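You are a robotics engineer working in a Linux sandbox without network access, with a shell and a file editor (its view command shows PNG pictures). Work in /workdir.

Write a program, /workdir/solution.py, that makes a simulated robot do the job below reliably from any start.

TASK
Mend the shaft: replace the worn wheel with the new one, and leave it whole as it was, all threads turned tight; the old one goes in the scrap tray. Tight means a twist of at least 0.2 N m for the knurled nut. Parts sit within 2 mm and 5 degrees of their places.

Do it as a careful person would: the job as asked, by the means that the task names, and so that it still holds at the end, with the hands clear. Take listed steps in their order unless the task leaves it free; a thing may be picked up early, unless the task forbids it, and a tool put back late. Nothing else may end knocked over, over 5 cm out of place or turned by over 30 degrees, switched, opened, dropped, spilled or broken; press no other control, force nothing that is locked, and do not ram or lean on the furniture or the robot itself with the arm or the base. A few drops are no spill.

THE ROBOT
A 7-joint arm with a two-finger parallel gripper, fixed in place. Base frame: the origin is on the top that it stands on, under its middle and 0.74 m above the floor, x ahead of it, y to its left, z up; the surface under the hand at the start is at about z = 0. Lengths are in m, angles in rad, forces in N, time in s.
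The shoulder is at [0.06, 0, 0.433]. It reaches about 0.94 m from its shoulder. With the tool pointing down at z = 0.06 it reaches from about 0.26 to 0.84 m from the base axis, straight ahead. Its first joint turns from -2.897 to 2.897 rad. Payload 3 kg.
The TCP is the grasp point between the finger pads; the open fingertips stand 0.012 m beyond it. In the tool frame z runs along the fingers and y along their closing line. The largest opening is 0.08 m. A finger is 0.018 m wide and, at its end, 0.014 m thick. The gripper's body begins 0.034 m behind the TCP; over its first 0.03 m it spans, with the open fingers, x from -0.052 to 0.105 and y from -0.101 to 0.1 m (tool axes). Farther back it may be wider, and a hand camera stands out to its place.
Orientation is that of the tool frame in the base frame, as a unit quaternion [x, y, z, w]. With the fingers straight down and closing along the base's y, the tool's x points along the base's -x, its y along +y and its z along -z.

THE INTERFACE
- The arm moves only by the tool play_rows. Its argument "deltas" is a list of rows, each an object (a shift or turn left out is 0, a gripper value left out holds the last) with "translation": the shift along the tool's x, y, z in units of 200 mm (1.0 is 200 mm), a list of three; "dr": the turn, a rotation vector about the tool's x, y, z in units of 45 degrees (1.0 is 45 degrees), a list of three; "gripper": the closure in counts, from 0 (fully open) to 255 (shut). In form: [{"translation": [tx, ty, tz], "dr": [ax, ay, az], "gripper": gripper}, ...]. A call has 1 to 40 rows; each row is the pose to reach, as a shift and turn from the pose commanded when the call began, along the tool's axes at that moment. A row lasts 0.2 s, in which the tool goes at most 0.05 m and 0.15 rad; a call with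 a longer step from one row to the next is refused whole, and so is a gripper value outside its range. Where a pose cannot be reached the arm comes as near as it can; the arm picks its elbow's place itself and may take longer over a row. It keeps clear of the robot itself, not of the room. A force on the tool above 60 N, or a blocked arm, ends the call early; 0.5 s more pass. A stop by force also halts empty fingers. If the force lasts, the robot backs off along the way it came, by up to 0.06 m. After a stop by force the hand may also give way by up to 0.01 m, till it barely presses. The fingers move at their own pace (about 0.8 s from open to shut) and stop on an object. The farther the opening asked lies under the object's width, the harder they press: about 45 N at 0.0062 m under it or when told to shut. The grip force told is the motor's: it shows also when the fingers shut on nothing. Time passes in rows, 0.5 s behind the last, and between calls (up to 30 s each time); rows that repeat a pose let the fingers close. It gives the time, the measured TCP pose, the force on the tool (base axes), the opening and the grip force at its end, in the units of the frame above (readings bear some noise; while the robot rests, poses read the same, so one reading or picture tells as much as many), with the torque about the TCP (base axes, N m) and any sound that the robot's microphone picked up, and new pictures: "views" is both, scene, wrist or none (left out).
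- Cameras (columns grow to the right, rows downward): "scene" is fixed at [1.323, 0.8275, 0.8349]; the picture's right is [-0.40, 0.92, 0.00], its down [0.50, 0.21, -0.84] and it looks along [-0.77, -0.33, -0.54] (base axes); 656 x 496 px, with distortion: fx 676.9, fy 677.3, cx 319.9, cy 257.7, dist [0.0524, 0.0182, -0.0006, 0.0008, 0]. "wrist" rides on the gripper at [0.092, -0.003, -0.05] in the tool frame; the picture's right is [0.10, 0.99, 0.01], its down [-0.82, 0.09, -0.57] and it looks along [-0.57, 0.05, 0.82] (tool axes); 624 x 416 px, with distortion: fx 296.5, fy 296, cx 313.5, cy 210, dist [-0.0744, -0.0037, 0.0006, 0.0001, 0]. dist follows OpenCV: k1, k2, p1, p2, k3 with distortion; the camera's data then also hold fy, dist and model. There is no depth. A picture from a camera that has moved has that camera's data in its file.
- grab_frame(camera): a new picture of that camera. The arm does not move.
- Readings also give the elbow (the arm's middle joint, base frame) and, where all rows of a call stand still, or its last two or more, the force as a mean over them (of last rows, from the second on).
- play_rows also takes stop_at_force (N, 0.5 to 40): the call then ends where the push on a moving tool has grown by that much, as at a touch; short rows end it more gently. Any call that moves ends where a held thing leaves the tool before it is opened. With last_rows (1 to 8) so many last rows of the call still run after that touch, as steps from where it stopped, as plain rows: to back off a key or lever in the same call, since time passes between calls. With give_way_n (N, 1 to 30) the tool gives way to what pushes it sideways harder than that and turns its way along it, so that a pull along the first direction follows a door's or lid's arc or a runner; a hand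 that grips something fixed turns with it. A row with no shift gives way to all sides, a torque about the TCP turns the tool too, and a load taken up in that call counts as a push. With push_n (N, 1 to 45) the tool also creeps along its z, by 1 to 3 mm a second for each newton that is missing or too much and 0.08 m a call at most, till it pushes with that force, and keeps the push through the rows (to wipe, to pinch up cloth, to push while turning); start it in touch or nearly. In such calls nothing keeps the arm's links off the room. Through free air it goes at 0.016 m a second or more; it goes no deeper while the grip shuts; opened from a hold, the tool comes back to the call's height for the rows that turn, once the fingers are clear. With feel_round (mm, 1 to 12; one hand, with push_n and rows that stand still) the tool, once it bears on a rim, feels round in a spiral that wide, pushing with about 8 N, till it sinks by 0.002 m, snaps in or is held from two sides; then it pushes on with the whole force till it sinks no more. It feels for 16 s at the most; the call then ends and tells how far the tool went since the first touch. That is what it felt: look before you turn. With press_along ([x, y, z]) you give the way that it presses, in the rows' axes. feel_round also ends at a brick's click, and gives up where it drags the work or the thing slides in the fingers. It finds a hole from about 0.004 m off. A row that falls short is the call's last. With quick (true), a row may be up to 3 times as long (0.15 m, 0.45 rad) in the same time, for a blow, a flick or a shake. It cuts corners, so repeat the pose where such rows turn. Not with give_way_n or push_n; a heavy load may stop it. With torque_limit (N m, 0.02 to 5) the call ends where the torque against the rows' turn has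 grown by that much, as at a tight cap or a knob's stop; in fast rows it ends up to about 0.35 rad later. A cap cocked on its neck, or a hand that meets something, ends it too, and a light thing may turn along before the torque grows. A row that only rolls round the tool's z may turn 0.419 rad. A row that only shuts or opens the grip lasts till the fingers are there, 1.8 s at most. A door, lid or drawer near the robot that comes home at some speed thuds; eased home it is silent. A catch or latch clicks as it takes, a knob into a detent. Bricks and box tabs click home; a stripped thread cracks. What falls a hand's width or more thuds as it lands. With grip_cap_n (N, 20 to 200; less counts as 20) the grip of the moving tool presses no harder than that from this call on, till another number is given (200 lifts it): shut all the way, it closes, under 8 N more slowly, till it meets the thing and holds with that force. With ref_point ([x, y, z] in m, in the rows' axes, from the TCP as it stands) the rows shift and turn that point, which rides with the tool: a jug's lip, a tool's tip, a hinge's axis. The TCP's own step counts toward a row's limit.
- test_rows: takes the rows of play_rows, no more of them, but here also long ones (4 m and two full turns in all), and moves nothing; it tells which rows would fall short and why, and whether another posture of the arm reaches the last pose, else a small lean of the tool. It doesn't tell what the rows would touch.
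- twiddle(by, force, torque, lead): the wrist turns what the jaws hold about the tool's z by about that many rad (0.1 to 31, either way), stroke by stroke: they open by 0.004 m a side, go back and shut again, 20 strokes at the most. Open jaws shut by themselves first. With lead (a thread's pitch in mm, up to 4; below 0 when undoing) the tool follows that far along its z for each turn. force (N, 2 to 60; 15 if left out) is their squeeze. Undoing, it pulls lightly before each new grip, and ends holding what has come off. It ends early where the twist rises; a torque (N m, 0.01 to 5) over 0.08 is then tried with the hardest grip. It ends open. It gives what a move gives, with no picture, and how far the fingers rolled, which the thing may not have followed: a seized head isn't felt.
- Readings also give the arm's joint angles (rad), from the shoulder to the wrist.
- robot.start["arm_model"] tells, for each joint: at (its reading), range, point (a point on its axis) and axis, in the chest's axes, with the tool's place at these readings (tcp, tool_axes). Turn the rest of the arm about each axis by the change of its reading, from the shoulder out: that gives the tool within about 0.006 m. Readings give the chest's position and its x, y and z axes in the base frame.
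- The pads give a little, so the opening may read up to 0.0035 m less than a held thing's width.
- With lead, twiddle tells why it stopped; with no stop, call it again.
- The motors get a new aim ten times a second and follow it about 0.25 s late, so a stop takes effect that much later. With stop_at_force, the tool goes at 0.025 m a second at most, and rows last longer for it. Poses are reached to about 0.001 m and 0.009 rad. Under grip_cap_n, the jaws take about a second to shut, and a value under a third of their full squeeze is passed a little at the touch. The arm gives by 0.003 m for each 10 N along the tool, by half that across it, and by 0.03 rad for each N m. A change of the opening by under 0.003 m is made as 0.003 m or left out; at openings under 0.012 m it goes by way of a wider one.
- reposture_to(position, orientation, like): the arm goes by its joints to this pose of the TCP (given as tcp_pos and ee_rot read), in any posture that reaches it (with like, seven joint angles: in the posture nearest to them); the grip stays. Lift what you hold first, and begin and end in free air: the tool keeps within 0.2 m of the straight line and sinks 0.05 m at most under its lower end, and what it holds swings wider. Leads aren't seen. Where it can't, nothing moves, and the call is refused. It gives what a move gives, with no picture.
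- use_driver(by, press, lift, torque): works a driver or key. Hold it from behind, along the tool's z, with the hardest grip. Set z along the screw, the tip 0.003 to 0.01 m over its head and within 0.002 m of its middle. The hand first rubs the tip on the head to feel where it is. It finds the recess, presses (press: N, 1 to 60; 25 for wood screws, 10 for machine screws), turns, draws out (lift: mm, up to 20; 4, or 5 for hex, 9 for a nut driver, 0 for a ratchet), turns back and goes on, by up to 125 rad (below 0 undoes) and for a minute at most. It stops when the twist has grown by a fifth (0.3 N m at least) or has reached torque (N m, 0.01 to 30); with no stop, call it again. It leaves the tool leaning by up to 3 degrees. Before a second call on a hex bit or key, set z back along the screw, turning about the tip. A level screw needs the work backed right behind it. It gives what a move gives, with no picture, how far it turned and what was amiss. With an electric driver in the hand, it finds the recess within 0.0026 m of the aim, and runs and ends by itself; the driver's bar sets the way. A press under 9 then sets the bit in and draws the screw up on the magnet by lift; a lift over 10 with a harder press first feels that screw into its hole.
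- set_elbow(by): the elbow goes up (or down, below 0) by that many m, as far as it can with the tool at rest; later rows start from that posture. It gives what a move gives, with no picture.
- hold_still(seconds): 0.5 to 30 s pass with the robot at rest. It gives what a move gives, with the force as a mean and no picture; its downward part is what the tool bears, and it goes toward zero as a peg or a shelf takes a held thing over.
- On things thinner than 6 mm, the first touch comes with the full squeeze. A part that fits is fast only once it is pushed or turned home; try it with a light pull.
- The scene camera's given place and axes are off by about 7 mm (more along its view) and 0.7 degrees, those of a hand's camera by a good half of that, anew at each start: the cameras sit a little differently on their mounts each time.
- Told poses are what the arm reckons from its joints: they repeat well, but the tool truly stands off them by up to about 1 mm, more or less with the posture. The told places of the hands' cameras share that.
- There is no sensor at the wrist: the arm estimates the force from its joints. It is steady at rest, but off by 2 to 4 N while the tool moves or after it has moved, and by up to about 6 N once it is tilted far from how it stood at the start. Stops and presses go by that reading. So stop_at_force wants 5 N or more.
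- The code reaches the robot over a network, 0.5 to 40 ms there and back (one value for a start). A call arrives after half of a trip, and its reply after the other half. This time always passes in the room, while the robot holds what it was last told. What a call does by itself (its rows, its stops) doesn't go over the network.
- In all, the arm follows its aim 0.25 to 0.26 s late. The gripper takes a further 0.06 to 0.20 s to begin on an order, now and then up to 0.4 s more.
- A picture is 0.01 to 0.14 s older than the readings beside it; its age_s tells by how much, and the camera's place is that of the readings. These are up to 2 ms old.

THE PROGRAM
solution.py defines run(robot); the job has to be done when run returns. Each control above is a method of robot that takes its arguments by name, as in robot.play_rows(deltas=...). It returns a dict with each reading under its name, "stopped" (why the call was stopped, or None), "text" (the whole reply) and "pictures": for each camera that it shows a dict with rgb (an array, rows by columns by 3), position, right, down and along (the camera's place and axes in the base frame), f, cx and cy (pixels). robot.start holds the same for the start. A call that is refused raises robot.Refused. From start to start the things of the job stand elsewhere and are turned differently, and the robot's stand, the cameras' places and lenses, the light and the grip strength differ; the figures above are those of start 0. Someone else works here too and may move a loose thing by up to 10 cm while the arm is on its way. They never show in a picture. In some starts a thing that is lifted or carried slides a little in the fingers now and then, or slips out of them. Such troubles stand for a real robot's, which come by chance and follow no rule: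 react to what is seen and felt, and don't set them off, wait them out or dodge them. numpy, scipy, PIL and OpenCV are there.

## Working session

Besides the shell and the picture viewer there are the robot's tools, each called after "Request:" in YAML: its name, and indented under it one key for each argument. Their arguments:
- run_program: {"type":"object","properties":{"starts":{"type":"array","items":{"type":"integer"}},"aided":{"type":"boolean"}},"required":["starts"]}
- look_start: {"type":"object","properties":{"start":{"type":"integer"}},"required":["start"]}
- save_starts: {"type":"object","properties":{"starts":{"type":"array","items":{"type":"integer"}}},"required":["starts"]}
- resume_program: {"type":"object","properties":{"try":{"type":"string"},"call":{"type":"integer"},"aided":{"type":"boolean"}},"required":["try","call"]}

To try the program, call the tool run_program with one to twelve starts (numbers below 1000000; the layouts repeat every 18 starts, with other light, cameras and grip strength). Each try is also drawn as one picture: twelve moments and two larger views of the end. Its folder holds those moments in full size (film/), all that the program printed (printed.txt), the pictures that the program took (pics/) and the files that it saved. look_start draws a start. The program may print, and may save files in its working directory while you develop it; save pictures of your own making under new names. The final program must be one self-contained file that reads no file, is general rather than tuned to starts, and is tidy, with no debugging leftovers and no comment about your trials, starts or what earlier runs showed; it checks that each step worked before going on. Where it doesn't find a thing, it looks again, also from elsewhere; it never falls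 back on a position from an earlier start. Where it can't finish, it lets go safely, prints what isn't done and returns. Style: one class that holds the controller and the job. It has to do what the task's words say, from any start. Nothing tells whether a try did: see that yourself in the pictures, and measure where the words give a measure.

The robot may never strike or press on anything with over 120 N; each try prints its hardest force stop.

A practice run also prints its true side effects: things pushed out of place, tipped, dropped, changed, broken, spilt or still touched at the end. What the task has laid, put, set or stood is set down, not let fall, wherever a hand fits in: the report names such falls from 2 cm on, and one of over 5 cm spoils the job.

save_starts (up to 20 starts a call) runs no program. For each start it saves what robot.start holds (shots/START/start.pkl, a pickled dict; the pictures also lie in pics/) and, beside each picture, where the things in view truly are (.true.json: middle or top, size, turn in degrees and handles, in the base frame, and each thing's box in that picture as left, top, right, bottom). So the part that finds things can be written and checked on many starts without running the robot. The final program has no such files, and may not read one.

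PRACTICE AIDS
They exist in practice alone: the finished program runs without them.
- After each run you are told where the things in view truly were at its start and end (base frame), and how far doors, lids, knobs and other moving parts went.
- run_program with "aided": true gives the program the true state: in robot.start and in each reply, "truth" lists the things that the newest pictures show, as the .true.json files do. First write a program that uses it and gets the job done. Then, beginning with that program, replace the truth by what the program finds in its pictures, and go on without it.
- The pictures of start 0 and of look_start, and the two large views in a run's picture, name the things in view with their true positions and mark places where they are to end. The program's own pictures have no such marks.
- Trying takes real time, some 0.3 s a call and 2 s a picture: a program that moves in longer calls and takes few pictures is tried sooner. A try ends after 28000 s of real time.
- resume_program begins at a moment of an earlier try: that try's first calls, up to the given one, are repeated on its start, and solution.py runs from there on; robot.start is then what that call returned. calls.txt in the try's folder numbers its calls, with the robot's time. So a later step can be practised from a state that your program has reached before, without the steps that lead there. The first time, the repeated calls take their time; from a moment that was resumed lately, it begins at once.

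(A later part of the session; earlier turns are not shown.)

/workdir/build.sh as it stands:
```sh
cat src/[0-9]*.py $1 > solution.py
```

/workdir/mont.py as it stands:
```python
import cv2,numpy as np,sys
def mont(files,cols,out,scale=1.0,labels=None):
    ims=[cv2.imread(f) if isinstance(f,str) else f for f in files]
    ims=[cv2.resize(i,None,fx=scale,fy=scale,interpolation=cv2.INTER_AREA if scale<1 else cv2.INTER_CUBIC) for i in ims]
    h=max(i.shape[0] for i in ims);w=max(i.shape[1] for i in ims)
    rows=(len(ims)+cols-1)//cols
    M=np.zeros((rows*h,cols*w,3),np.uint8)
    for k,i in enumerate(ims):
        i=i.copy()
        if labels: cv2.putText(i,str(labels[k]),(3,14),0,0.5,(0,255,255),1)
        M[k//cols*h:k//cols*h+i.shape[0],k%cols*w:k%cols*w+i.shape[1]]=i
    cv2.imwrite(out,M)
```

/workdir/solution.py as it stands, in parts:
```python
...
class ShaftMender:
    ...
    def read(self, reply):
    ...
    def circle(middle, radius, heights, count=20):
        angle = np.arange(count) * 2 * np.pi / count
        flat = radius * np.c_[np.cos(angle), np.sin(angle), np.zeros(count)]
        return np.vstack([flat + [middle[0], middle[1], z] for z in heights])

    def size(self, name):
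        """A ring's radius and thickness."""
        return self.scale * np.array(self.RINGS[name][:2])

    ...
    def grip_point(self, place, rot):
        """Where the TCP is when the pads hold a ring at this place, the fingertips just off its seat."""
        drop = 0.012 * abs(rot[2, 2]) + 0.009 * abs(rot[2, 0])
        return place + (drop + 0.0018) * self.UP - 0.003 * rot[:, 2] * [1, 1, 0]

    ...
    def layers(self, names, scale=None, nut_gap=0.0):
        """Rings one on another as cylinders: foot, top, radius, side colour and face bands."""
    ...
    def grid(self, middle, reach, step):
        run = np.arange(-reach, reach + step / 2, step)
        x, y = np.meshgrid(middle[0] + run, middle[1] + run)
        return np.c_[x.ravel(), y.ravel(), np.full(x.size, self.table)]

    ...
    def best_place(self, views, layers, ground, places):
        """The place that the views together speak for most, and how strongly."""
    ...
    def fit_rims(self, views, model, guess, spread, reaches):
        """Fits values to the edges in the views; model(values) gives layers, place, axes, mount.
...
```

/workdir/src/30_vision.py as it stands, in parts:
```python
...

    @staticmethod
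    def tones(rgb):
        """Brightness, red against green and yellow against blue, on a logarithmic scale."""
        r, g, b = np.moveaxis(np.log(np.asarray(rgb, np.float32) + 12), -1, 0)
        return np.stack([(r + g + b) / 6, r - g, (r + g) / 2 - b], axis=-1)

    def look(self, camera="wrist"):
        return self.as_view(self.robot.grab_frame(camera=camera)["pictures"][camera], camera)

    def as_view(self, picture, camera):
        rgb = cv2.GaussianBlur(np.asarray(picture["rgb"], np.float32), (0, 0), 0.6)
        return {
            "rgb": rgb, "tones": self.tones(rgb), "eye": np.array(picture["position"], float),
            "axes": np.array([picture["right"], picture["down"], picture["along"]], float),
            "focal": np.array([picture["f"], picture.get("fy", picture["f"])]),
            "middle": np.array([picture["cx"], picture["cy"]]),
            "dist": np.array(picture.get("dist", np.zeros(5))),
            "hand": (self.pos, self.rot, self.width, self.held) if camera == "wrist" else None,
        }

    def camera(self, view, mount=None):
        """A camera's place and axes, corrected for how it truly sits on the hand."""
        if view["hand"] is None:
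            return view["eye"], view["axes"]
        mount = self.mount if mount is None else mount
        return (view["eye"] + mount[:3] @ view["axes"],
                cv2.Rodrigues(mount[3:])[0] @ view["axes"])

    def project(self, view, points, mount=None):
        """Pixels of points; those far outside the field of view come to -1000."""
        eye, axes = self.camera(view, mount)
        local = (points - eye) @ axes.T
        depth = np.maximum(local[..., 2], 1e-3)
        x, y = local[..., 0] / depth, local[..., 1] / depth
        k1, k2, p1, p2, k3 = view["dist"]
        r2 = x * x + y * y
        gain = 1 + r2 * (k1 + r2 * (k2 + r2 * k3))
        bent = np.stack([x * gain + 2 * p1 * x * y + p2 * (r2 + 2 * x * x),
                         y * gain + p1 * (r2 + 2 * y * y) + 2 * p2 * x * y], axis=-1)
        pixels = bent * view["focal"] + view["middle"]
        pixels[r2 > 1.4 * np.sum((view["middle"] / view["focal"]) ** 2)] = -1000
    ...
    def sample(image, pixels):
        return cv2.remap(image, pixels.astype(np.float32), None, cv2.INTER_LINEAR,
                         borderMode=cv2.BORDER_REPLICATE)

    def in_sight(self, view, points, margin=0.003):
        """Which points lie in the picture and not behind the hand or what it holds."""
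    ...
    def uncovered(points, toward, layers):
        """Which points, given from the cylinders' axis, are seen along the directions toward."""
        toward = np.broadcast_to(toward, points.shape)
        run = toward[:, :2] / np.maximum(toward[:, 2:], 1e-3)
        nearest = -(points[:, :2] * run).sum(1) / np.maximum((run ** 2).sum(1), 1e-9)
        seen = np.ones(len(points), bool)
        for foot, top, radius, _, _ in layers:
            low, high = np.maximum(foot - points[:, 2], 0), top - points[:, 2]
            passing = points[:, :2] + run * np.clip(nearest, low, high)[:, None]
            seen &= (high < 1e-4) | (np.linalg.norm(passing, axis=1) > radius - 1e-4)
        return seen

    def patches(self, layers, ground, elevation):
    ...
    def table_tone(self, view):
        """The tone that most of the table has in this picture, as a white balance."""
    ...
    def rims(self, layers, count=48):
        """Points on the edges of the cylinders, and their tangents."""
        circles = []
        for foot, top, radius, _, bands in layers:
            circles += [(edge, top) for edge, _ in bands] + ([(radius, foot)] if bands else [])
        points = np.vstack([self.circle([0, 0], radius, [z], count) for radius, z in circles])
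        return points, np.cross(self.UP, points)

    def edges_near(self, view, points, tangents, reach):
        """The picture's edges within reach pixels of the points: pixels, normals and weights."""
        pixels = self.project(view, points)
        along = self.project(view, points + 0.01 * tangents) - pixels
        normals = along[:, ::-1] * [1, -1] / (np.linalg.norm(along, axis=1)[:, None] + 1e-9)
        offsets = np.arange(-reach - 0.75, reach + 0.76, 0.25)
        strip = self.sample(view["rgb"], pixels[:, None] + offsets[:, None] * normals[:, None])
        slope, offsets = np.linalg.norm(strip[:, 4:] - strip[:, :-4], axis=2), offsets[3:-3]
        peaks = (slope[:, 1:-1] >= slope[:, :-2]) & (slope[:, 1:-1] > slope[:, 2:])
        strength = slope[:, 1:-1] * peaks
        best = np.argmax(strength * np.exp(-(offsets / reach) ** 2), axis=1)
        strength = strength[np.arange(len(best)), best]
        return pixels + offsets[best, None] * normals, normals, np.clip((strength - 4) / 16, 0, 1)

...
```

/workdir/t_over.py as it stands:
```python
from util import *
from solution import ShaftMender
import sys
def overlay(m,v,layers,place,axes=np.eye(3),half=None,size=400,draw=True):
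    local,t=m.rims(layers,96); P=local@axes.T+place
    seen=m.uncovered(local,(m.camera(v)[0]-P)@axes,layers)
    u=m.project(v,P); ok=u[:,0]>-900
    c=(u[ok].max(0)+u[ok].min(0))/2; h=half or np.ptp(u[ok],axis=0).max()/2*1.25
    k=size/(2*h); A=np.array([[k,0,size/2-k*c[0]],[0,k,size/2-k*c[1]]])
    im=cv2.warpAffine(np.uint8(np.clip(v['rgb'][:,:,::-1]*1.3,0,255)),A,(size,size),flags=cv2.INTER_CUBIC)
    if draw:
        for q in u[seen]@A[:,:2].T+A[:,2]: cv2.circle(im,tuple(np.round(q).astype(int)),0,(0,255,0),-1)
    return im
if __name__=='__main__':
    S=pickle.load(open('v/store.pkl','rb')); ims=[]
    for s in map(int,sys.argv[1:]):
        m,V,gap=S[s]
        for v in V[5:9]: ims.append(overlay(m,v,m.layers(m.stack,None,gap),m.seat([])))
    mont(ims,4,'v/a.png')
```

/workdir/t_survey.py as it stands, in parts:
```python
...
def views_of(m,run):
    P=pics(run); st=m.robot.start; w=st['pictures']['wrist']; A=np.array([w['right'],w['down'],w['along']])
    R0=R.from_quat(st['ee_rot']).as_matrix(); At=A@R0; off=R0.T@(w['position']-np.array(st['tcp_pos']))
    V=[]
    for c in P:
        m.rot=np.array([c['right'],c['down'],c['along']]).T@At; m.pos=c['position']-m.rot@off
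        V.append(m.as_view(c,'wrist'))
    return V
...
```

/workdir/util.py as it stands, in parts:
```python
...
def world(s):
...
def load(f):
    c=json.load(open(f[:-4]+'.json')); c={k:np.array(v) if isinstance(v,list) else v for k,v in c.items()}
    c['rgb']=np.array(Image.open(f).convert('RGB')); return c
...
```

```bash
cd /workdir && grep -rhoE "STOP: .*" runs/*/printed.txt runs/*/log.txt 2>/dev/null | sed -E 's/[0-9]+(\.[0-9]+)?/N/g' | sort | uniq -c | sort -rn | cut -c1-330; for r in runs/00[2-6]*; do echo $r $(ls $r/pics/*wrist.png | wc -l); done; cut -c1-220 runs/006_start11/printed.txt | head -70
```

```text
     11 STOP: stopped in row N: the force on the tool changed by as much as was asked; the commanded pose now lies on the row's line, as far along as the tool got
      1 STOP: the twist at the wrist rose to the torque asked for
      1 STOP: the jaws are shut, and hold nothing
      1 STOP: it has come off its thread and is still held
runs/002_start11 10
runs/003_start11 1
runs/004_start11 25
runs/005_start11 31
runs/006_start11 2
nut down t 258.8 p [ 0.4747 -0.0616  0.1375] F [-3.5, -1.0, 2.5] T [0.21, 0.03, 0.09] w 0.0347 17.4 j7 -1.648 STOP: stopped in row 24: the force on the tool changed by as much as was asked; the commanded pose now lies on
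     [([0.475, -0.061, 0.132], 0, -65.0, [0.124, 0.139])]
ingers rolled: 3.002;strokes: 2
tw t 266.9 p [ 0.4759 -0.0615  0.1365] F [0.2, -0.5, 0.3] T [0.04, -0.15, 0.15] w 0.0538 0.0 j7 0.712  
     [([0.475, -0.061, 0.131], 0, 123.0, [0.123, 0.138])]
ingers rolled: 6.004;strokes: 4
tw t 297.6 p [ 0.4748 -0.0616  0.1347] F [-1.2, -0.6, 0.2] T [0.17, -0.37, 0.1] w 0.0535 0.0 j7 0.431  
     [([0.475, -0.061, 0.129], 0, 139.0, [0.122, 0.136])]
ingers rolled: 17.628;strokes: 7
tw t 364.4 p [ 0.4748 -0.0615  0.1306] F [0.1, 0.0, 0.2] T [0.1, -0.17, 0.04] w 0.0535 0.1 j7 1.963  
     [([0.475, -0.061, 0.124], 0, -153.0, [0.117, 0.132])]
ingers rolled: 15.708;strokes: 6
tw t 429.7 p [ 0.4746 -0.0619  0.1265] F [0.1, 0.0, 0.8] T [0.09, -0.21, 0.06] w 0.0538 0.0 j7 1.941  
     [([0.475, -0.061, 0.12], 0, 26.0, [0.113, 0.127])]
ingers rolled: 2.601;strokes: 3;stopped: the twist at the wrist rose to the torque asked for
tw t 456.6 p [ 0.4749 -0.0618  0.126 ] F [0.5, -0.1, 1.3] T [0.09, -0.22, 0.1] w 0.0532 0.2 j7 0.927 STOP: the twist at the wrist rose to the torque asked for
     [([0.475, -0.061, 0.119], 0, -118.0, [0.112, 0.127])]
     [([0.475, -0.061, 0.119], 0, -118.0, [0.112, 0.127])]
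```

```bash
cd /workdir && cut -c1-200 runs/005_start11/printed.txt | sed -n 1,200p | grep -v "^ " | awk 'NR%1==0' | cut -c1-150 | head -60; python - <<'E'
from util import *
f=sorted(glob.glob('runs/004_start11/pics/*wrist.png'))
mont(f[:24],6,'v/a.png',.45,labels=list(range(24)))
E
```

```text
at new wheel t 354.2 p [0.3761 0.1178 0.0123] F [-0.8, -1.7, 0.2] T [0.31, -0.05, 0.05] w 0.0708 0.1 j7 0.07  
grip t 355.8 p [0.3762 0.1179 0.0125] F [-0.7, -1.6, 0.2] T [0.3, -0.06, 0.06] w 0.0532 35.8 j7 0.07  
above t 360.0 p [ 0.4739 -0.0594  0.1515] F [-0.9, -2.6, -0.4] T [0.45, -0.22, 0.08] w 0.0532 35.5 j7 -0.131  
down t 363.0 p [ 0.4726 -0.0605  0.1235] F [-4.6, -2.8, 0.4] T [0.2, 0.02, 0.06] w 0.0532 36.0 j7 -0.086 STOP: stopped in row 12: the force on the too
at brass spacer t 372.6 p [0.5477 0.1425 0.0128] F [-1.0, -1.0, 0.9] T [0.25, -0.17, 0.29] w 0.0493 0.0 j7 -0.257  
grip t 373.7 p [0.5479 0.1416 0.0128] F [-0.9, -1.4, 1.0] T [0.21, -0.08, 0.24] w 0.0311 36.0 j7 -0.253  
above t 377.7 p [ 0.4723 -0.0588  0.1511] F [0.7, -1.3, -0.1] T [0.33, -0.13, 0.14] w 0.0311 36.3 j7 -0.122  
down t 382.8 p [ 0.4726 -0.0605  0.0918] F [0.9, -4.5, 0.3] T [0.44, -0.12, 0.08] w 0.0311 36.8 j7 -0.04 STOP: stopped in row 22: the force on the too
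at ball bearing t 393.0 p [0.6392 0.1896 0.0133] F [-0.4, -2.8, 0.4] T [0.41, -0.12, 0.17] w 0.056 0.2 j7 -0.499  
grip t 394.6 p [0.6393 0.1897 0.0134] F [-0.7, -2.8, 0.6] T [0.42, -0.13, 0.18] w 0.0386 35.6 j7 -0.499  
above t 399.3 p [ 0.4735 -0.0578  0.1511] F [-0.7, -1.9, -0.4] T [0.43, -0.13, 0.18] w 0.0386 35.7 j7 -0.122  
down t 402.2 p [ 0.474  -0.0595  0.1258] F [-1.8, -5.2, 2.0] T [0.26, -0.07, 0.12] w 0.0386 35.7 j7 -0.08 STOP: stopped in row 11: the force on the to
at end collar t 411.9 p [0.6271 0.101  0.0126] F [-1.8, -2.6, -0.2] T [0.25, -0.22, 0.21] w 0.0465 0.1 j7 -0.363  
grip t 413.6 p [0.6271 0.1011 0.0126] F [-1.8, -2.6, -0.3] T [0.24, -0.24, 0.21] w 0.0283 36.0 j7 -0.363  
above t 417.6 p [ 0.473  -0.06    0.1512] F [-0.5, -2.0, -0.3] T [0.48, -0.24, 0.17] w 0.0283 35.1 j7 -0.124  
down t 419.8 p [ 0.4743 -0.0608  0.1358] F [-1.8, -2.0, 0.3] T [0.37, -0.15, 0.26] w 0.0283 35.6 j7 -0.096 STOP: stopped in row 8: the force on the to
at knurled nut t 428.2 p [0.6996 0.0993 0.0096] F [0.1, -0.9, 1.9] T [0.13, -0.19, 0.04] w 0.0521 0.0 j7 -2.224  
grip t 429.6 p [0.6996 0.0994 0.0097] F [0.1, -1.1, 1.7] T [0.17, -0.15, 0.05] w 0.0347 36.1 j7 -2.224  
nut down t 436.4 p [ 0.4751 -0.0604  0.143 ] F [0.1, 0.4, 1.3] T [0.07, -0.17, 0.09] w 0.0 28.0 j7 -2.457 STOP: stopped in row 11: the force on the to
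0]]
fingers rolled: 0.0
strokes: 0
stopped: the jaws are shut, and hold nothing
tw t 438.5 p [ 0.4752 -0.0605  0.143 ] F [0.0, 0.6, 1.3] T [0.05, -0.16, 0.08] w 0.0 28.2 j7 -2.457 STOP: the jaws are shut, and hold nothing
```

View /workdir/v/a.png

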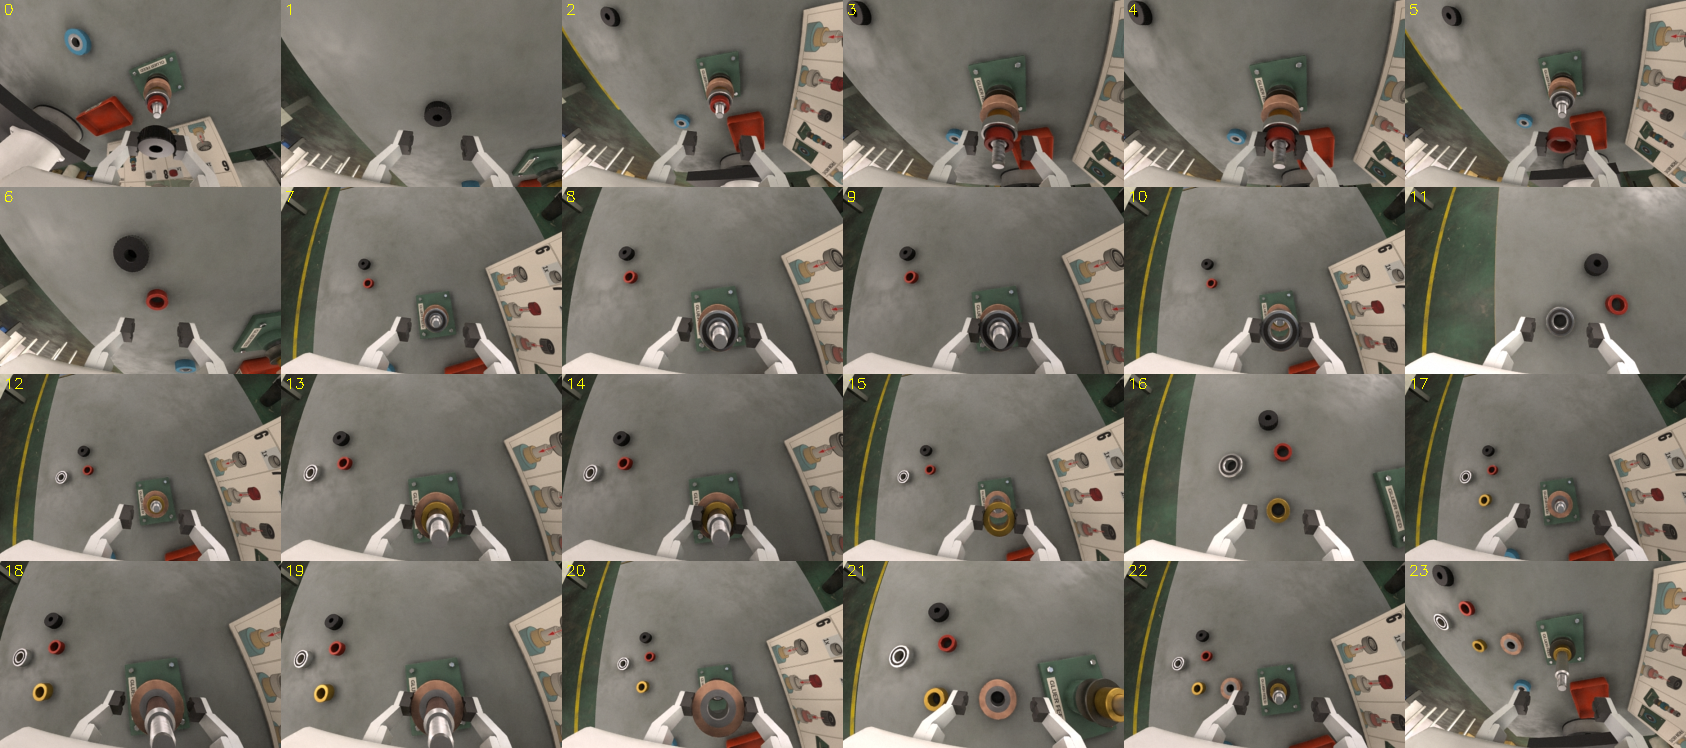

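```bash
cd /workdir && cat > t_ring.py <<'E'
from util import *
from solution import ShaftMender
from t_survey import views_of
from t_over import overlay
import time
m=world(11); m.scale=1.005
V=views_of(m,'004_start11'); V5=views_of(m,'005_start11')
ims=[]
for k,name,w in [(0,'nut',.0347),(5,'collar',.0283),(10,'bearing',.0386),(15,'spacer',.0311),(20,'worn wheel',.0501)]:
    v=V[k]; pos,rot=v['hand'][:2]; v['hand']=(pos,rot,w,None)
    place=pos-m.grip_point(np.zeros(3),rot)
    L=m.layers([name])
    def model(x): return L,place+x[:3],cv2.Rodrigues(x[3]*rot[:,1])[0],np.zeros(6)
    x,q=m.fit_rims([v],model,np.zeros(4),np.array([.005,.005,.005,.1]),(10,8,6,4,3,2,2))
    print(name,x,q)
    ims.append(overlay(m,v,L,*model(x)[1:3],size=330))
for k,name,w in [(0,'nut',.0347),(5,'collar',.0283),(10,'bearing',.0386),(15,'spacer',.0311),(20,'worn wheel',.0501)]:
    v=V[k]; pos,rot=v['hand'][:2]; ims.append(overlay(m,v,m.layers([name]),pos-m.grip_point(np.zeros(3),rot),size=330,draw=False))
for k in (21,22,23):
  for name in ['nut','collar','bearing','spacer','worn wheel']:
    v=V[k]; t=time.time()
    p,sc=m.best_place([v],m.layers([name]),(m.size(name)[0]+.01,'table'),m.grid([.6,.08],.12,.002))
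    print(k,name,p,sc.round(2),round(time.time()-t,2))
    if k==21: ims.append(overlay(m,v,m.layers([name]),p,size=330))
mont(ims,5,'v/a.png')
E
python t_ring.py
```

```text
nut [ 0.0007 -0.0045 -0.0014  0.0251] 0.6250703
collar [ 0.0007 -0.0028  0.0005  0.1422] 0.32392985
bearing [-0.0005 -0.0001 -0.0037 -0.0468] 0.32251048
spacer [-0.0035 -0.002  -0.0049 -0.0811] 0.72255343
worn wheel [-0.0029 -0.0023 -0.0035 -0.0128] 0.68569994
21 nut [ 0.696  0.098 -0.004] 0.8 0.13
21 collar [ 0.63   0.098 -0.004] 0.78 0.12
21 bearing [ 0.68   0.088 -0.004] 0.64 0.21
21 spacer [ 0.552  0.142 -0.004] 0.55 0.1
21 worn wheel [ 0.518  0.048 -0.004] 0.86 0.13
22 nut [ 0.698  0.096 -0.004] 0.78 0.12
22 collar [ 0.63   0.098 -0.004] 0.72 0.1
22 bearing [ 0.682  0.088 -0.004] 0.66 0.17
22 spacer [ 0.55   0.138 -0.004] 0.73 0.1
22 worn wheel [ 0.64   0.11  -0.004] 0.42 0.13
23 nut [ 0.694  0.098 -0.004] 0.63 0.12
23 collar [ 0.628  0.098 -0.004] 0.72 0.11
23 bearing [ 0.686  0.08  -0.004] 0.68 0.18
23 spacer [ 0.548  0.14  -0.004] 0.73 0.11
23 worn wheel [ 0.518  0.048 -0.004] 0.9 0.14
```

View /workdir/v/a.png

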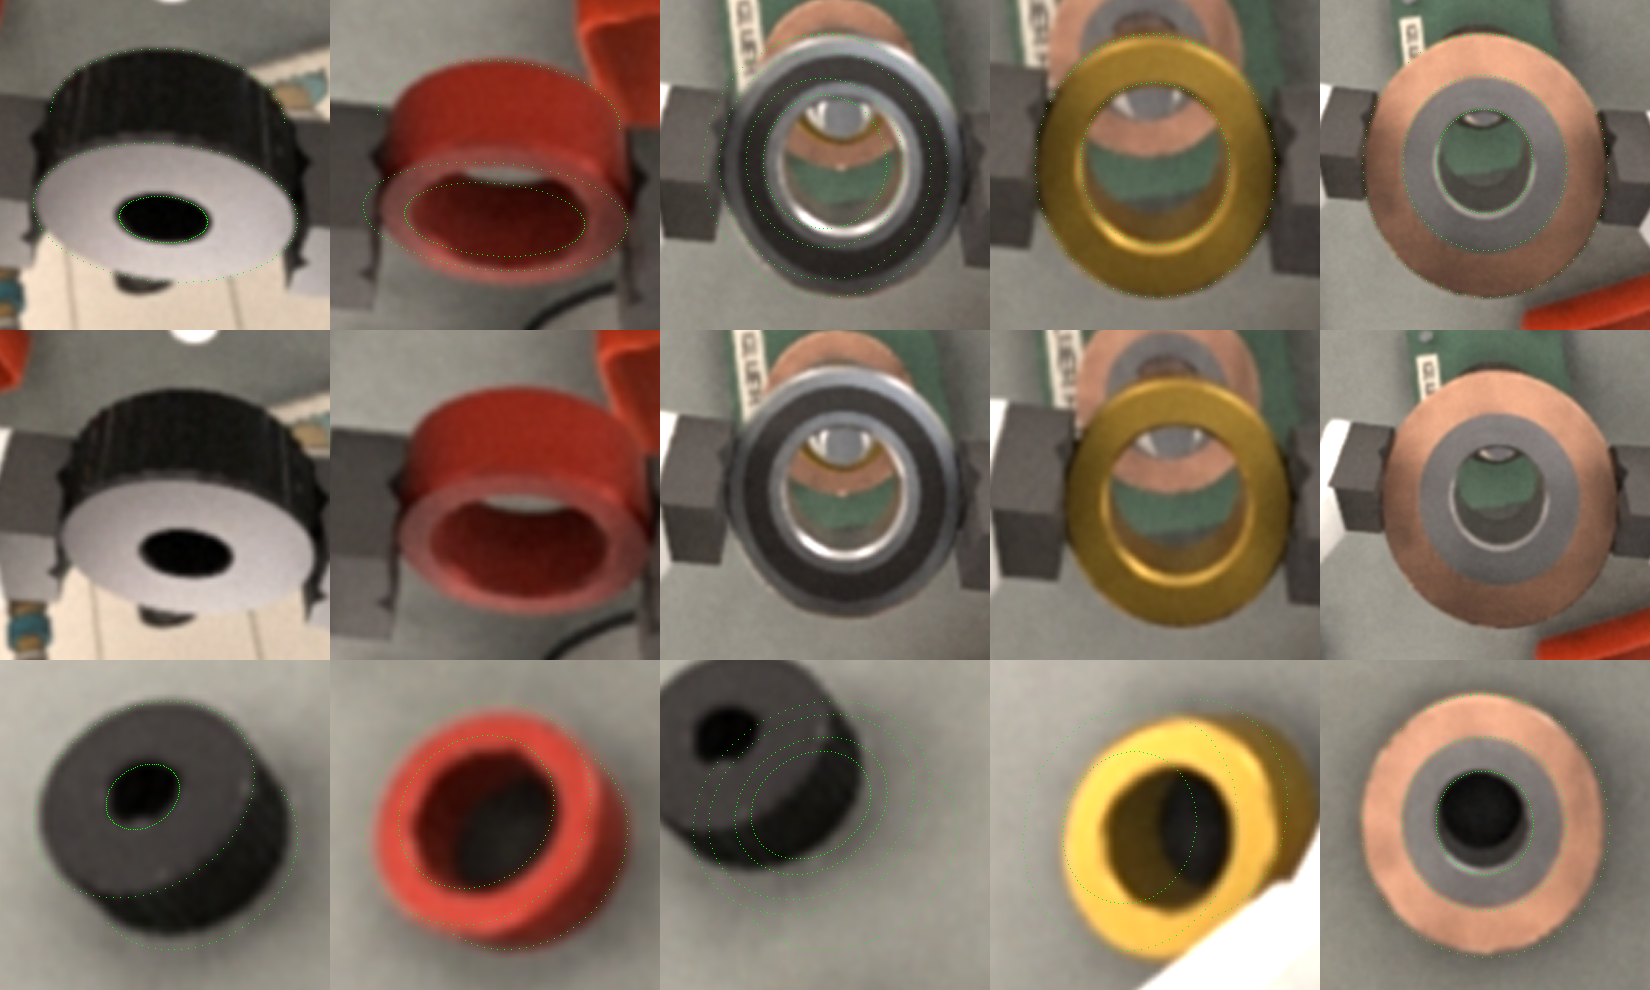

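```bash
cd /workdir && python - <<'E'
import re
s=open('src/30_vision.py').read()
s=s.replace('''        for foot, top, radius, _, _ in layers:
            low, high = np.maximum(foot - points[:, 2], 0), top - points[:, 2]
            passing = points[:, :2] + run * np.clip(nearest, low, high)[:, None]
            seen &= (high < 1e-4) | (np.linalg.norm(passing, axis=1) > radius - 1e-4)
        return seen
''','''        for foot, top, radius, _, bands in layers:
            low, high = np.maximum(foot - points[:, 2], 0), top - points[:, 2]
            least, first, last = (np.linalg.norm(points[:, :2] + run * rise[:, None], axis=1)
                                  for rise in (np.clip(nearest, low, high), low, high))
            bore = bands[-1][0] if len(bands) > 1 else 0.0
            seen &= (high < 1e-4) | (least > radius - 1e-4) | (np.maximum(first, last) < bore + 1e-4)
        return seen
''')
s=s.replace('''            circles += [(edge, top) for edge, _ in bands] + ([(radius, foot)] if bands else [])
''','''            circles += [(edge, top) for edge, _ in bands]
            circles += [(edge, foot) for edge, _ in bands[:1] + bands[1:][-1:]]
''')
s=s.replace('''    def edges_near(self''','''    @staticmethod
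    def edge_field(view):
        """Each pixel's edge direction as a doubled angle, fading to zero where there is no edge."""
        if "edges" not in view:
            image = np.log(view["rgb"] + 12)
            dx, dy = cv2.Sobel(image, -1, 1, 0) / 8, cv2.Sobel(image, -1, 0, 1) / 8
            xx, yy, xy = (dx * dx).sum(2), (dy * dy).sum(2), (dx * dy).sum(2)
            view["edges"] = np.dstack([yy - xx, -2 * xy]) / (xx + yy + 0.004)[..., None]
        return view["edges"]

    def roundness(self, view, name, places, axes=np.eye(3)):
        """For each place, how well (up to 1) the picture's edges run along a ring's rims there."""
        (_, top, radius, _, bands), = self.layers([name])
        spokes = self.circle([0, 0], 1.0, [0.0], 24) @ axes.T
        score = []
        for part in np.array_split(places, len(places) // 3000 + 1):
            facing = (self.camera(view)[0] - part) @ spokes.T > radius
            rims = [radius * spokes + top * axes[:, 2] * ~facing[..., None]]
            rims += [edge * spokes + top * axes[:, 2] for edge, _ in bands[1:]]
            marks = []
            for rim in rims:
                pixels = self.project(view, part[:, None] + rim)
                u, v = np.moveaxis(np.roll(pixels, 1, 1) - np.roll(pixels, -1, 1), -1, 0)
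                field = self.sample(self.edge_field(view), pixels)
                marks.append(np.mean((field[..., 0] * (u * u - v * v) + field[..., 1] * 2 * u * v)
                                     / (u * u + v * v + 1e-6), axis=1))
            score.append((marks[0] + np.mean(marks[1:], axis=0)) / 2)
        return np.concatenate(score)

    def hue_match(self, view, name, places):
        """For each place, how near (up to 1) the picture's colour is to that of the ring's face."""
        (_, top, radius, side, bands), = self.layers([name])
        band = self.circle([0, 0], (radius + bands[1][0]) / 2, [top], 10)
        wanted = self.tones(self.COLOURS[side]) - self.tones(self.COLOURS["table"])
        seen = np.vstack([np.median(self.sample(view["tones"], self.project(view, part[:, None] + band)), axis=1)
                          for part in np.array_split(places, len(places) // 10000 + 1)])
        miss = np.linalg.norm((seen - self.table_tone(view) - wanted)[:, 1:], axis=1)
        return 1 / (1 + (miss / (0.2 + 0.4 * np.linalg.norm(wanted[1:]))) ** 4)

    def edges_near(self''')
open('src/30_vision.py','w').write(s)
E
sh build.sh; cat > t_ring2.py <<'E'
from util import *
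from solution import ShaftMender
from t_survey import views_of
import time
def test(m,v,name,true,step):
    P=m.grid(true,.15,step); t=time.time()
    if not m.in_sight(v,np.r_[true[:2],.01][None])[0]: return '   -   '
    P=P[m.in_sight(v,P+[0,0,.01])]
    r=m.roundness(v,name,P); h=m.hue_match(v,name,P); sc=r*h
    near=np.linalg.norm(P[:,:2]-true[:2],axis=1)<.014
    k=np.argmax(sc*near); j=np.argmax(sc*~near)
    return '%s %.2f*%.2f/%.2f'%(name[:4],r[k],h[k],sc[j])
m=world(11); m.scale=1.005
V=views_of(m,'004_start11')
tr={'nut':[.697,.098],'collar':[.628,.1],'bearing':[.639,.188],'spacer':[.549,.14],'worn wheel':[.518,.048]}
for k in (17,19,21,22,23,24):
    print(k,[test(m,V[k],n,np.array(p),.0015) for n,p in tr.items()])
S=pickle.load(open('v/store.pkl','rb'))
for s,(m,V,gap) in S.items():
    print(s,[test(m,v,'new wheel',world(s).loose['new wheel'],.002) for v in V[1:5]+V[9:]])
E
time python t_ring2.py
```

```text
17 ['nut 0.94*1.00/0.66', 'coll 0.93*0.84/0.25', 'bear 0.80*1.00/0.58', 'spac 0.93*0.90/0.25', '   -   ']
19 ['nut 0.92*1.00/0.65', 'coll 0.87*0.80/0.21', 'bear 0.76*1.00/0.50', 'spac 0.88*0.87/0.28', 'worn 0.01*0.31/0.15']
21 ['nut 0.89*1.00/0.53', 'coll 0.87*0.99/0.11', 'bear 0.73*1.00/0.43', '   -   ', 'worn 0.71*1.00/0.20']
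22 ['nut 0.93*1.00/0.60', 'coll 0.89*0.85/0.25', 'bear 0.77*1.00/0.58', 'spac 0.93*0.90/0.22', '   -   ']
23 ['nut 0.90*1.00/0.66', 'coll 0.91*0.79/0.25', 'bear 0.79*1.00/0.51', 'spac 0.91*0.91/0.24', 'worn 0.72*0.99/0.37']
24 ['   -   ', 'coll 0.89*0.78/0.24', 'bear 0.78*1.00/0.50', 'spac 0.89*0.91/0.23', 'worn 0.69*0.99/0.32']
0 ['new  0.73*0.91/0.19', 'new  0.69*0.90/0.10', 'new  0.73*0.91/0.16', '   -   ', 'new  0.74*0.97/0.02']
1 ['new  0.75*0.91/0.23', 'new  0.76*0.92/0.14', 'new  0.74*0.92/0.17', 'new  0.76*0.94/0.33', 'new  0.84*1.00/0.02']
2 ['new  0.85*0.92/0.10', 'new  0.85*0.96/0.09', 'new  0.88*0.95/0.07', 'new  0.85*0.89/0.09', 'new  0.63*0.99/0.08']
3 ['new  0.91*0.93/0.15', 'new  0.88*0.97/0.11', 'new  0.84*0.95/0.10', 'new  0.81*0.91/0.07', 'new  0.82*1.00/0.04']
4 ['new  0.81*0.77/0.10', 'new  0.79*0.85/0.09', 'new  0.77*0.91/0.09', 'new  0.66*0.76/0.09', 'new  0.83*0.99/0.05']
5 ['new  0.80*0.95/0.10', 'new  0.83*0.98/0.22', 'new  0.82*0.96/0.11', 'new  0.84*0.96/0.10', 'new  0.74*0.99/0.04']
6 ['new  0.78*0.87/0.09', 'new  0.79*0.87/0.07', 'new  0.81*0.89/0.09', '   -   ', 'new  0.62*0.98/0.03']
7 ['new  0.79*0.92/0.17', 'new  0.78*0.92/0.08', 'new  0.79*0.94/0.11', 'new  0.79*0.94/0.22', 'new  0.72*1.00/0.03']
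8 ['new  0.80*0.94/0.50', 'new  0.81*0.98/0.48', 'new  0.81*0.97/0.42', 'new  0.80*0.93/0.15', 'new  0.71*0.98/0.04']
9 ['new  0.81*0.86/0.10', 'new  0.82*0.93/0.08', 'new  0.82*0.92/0.09', 'new  0.83*0.88/0.05', 'new  0.83*0.97/0.04']
10 ['new  0.75*0.98/0.25', 'new  0.80*0.99/0.24', 'new  0.81*0.97/0.17', 'new  0.82*0.94/0.16', 'new  0.85*1.00/0.04']
12 ['   -   ', '   -   ', '   -   ', 'new  0.77*1.00/0.11', 'new  0.63*0.99/0.01']
real	0m14.602s
user	0m13.330s
sys	0m1.314s
```

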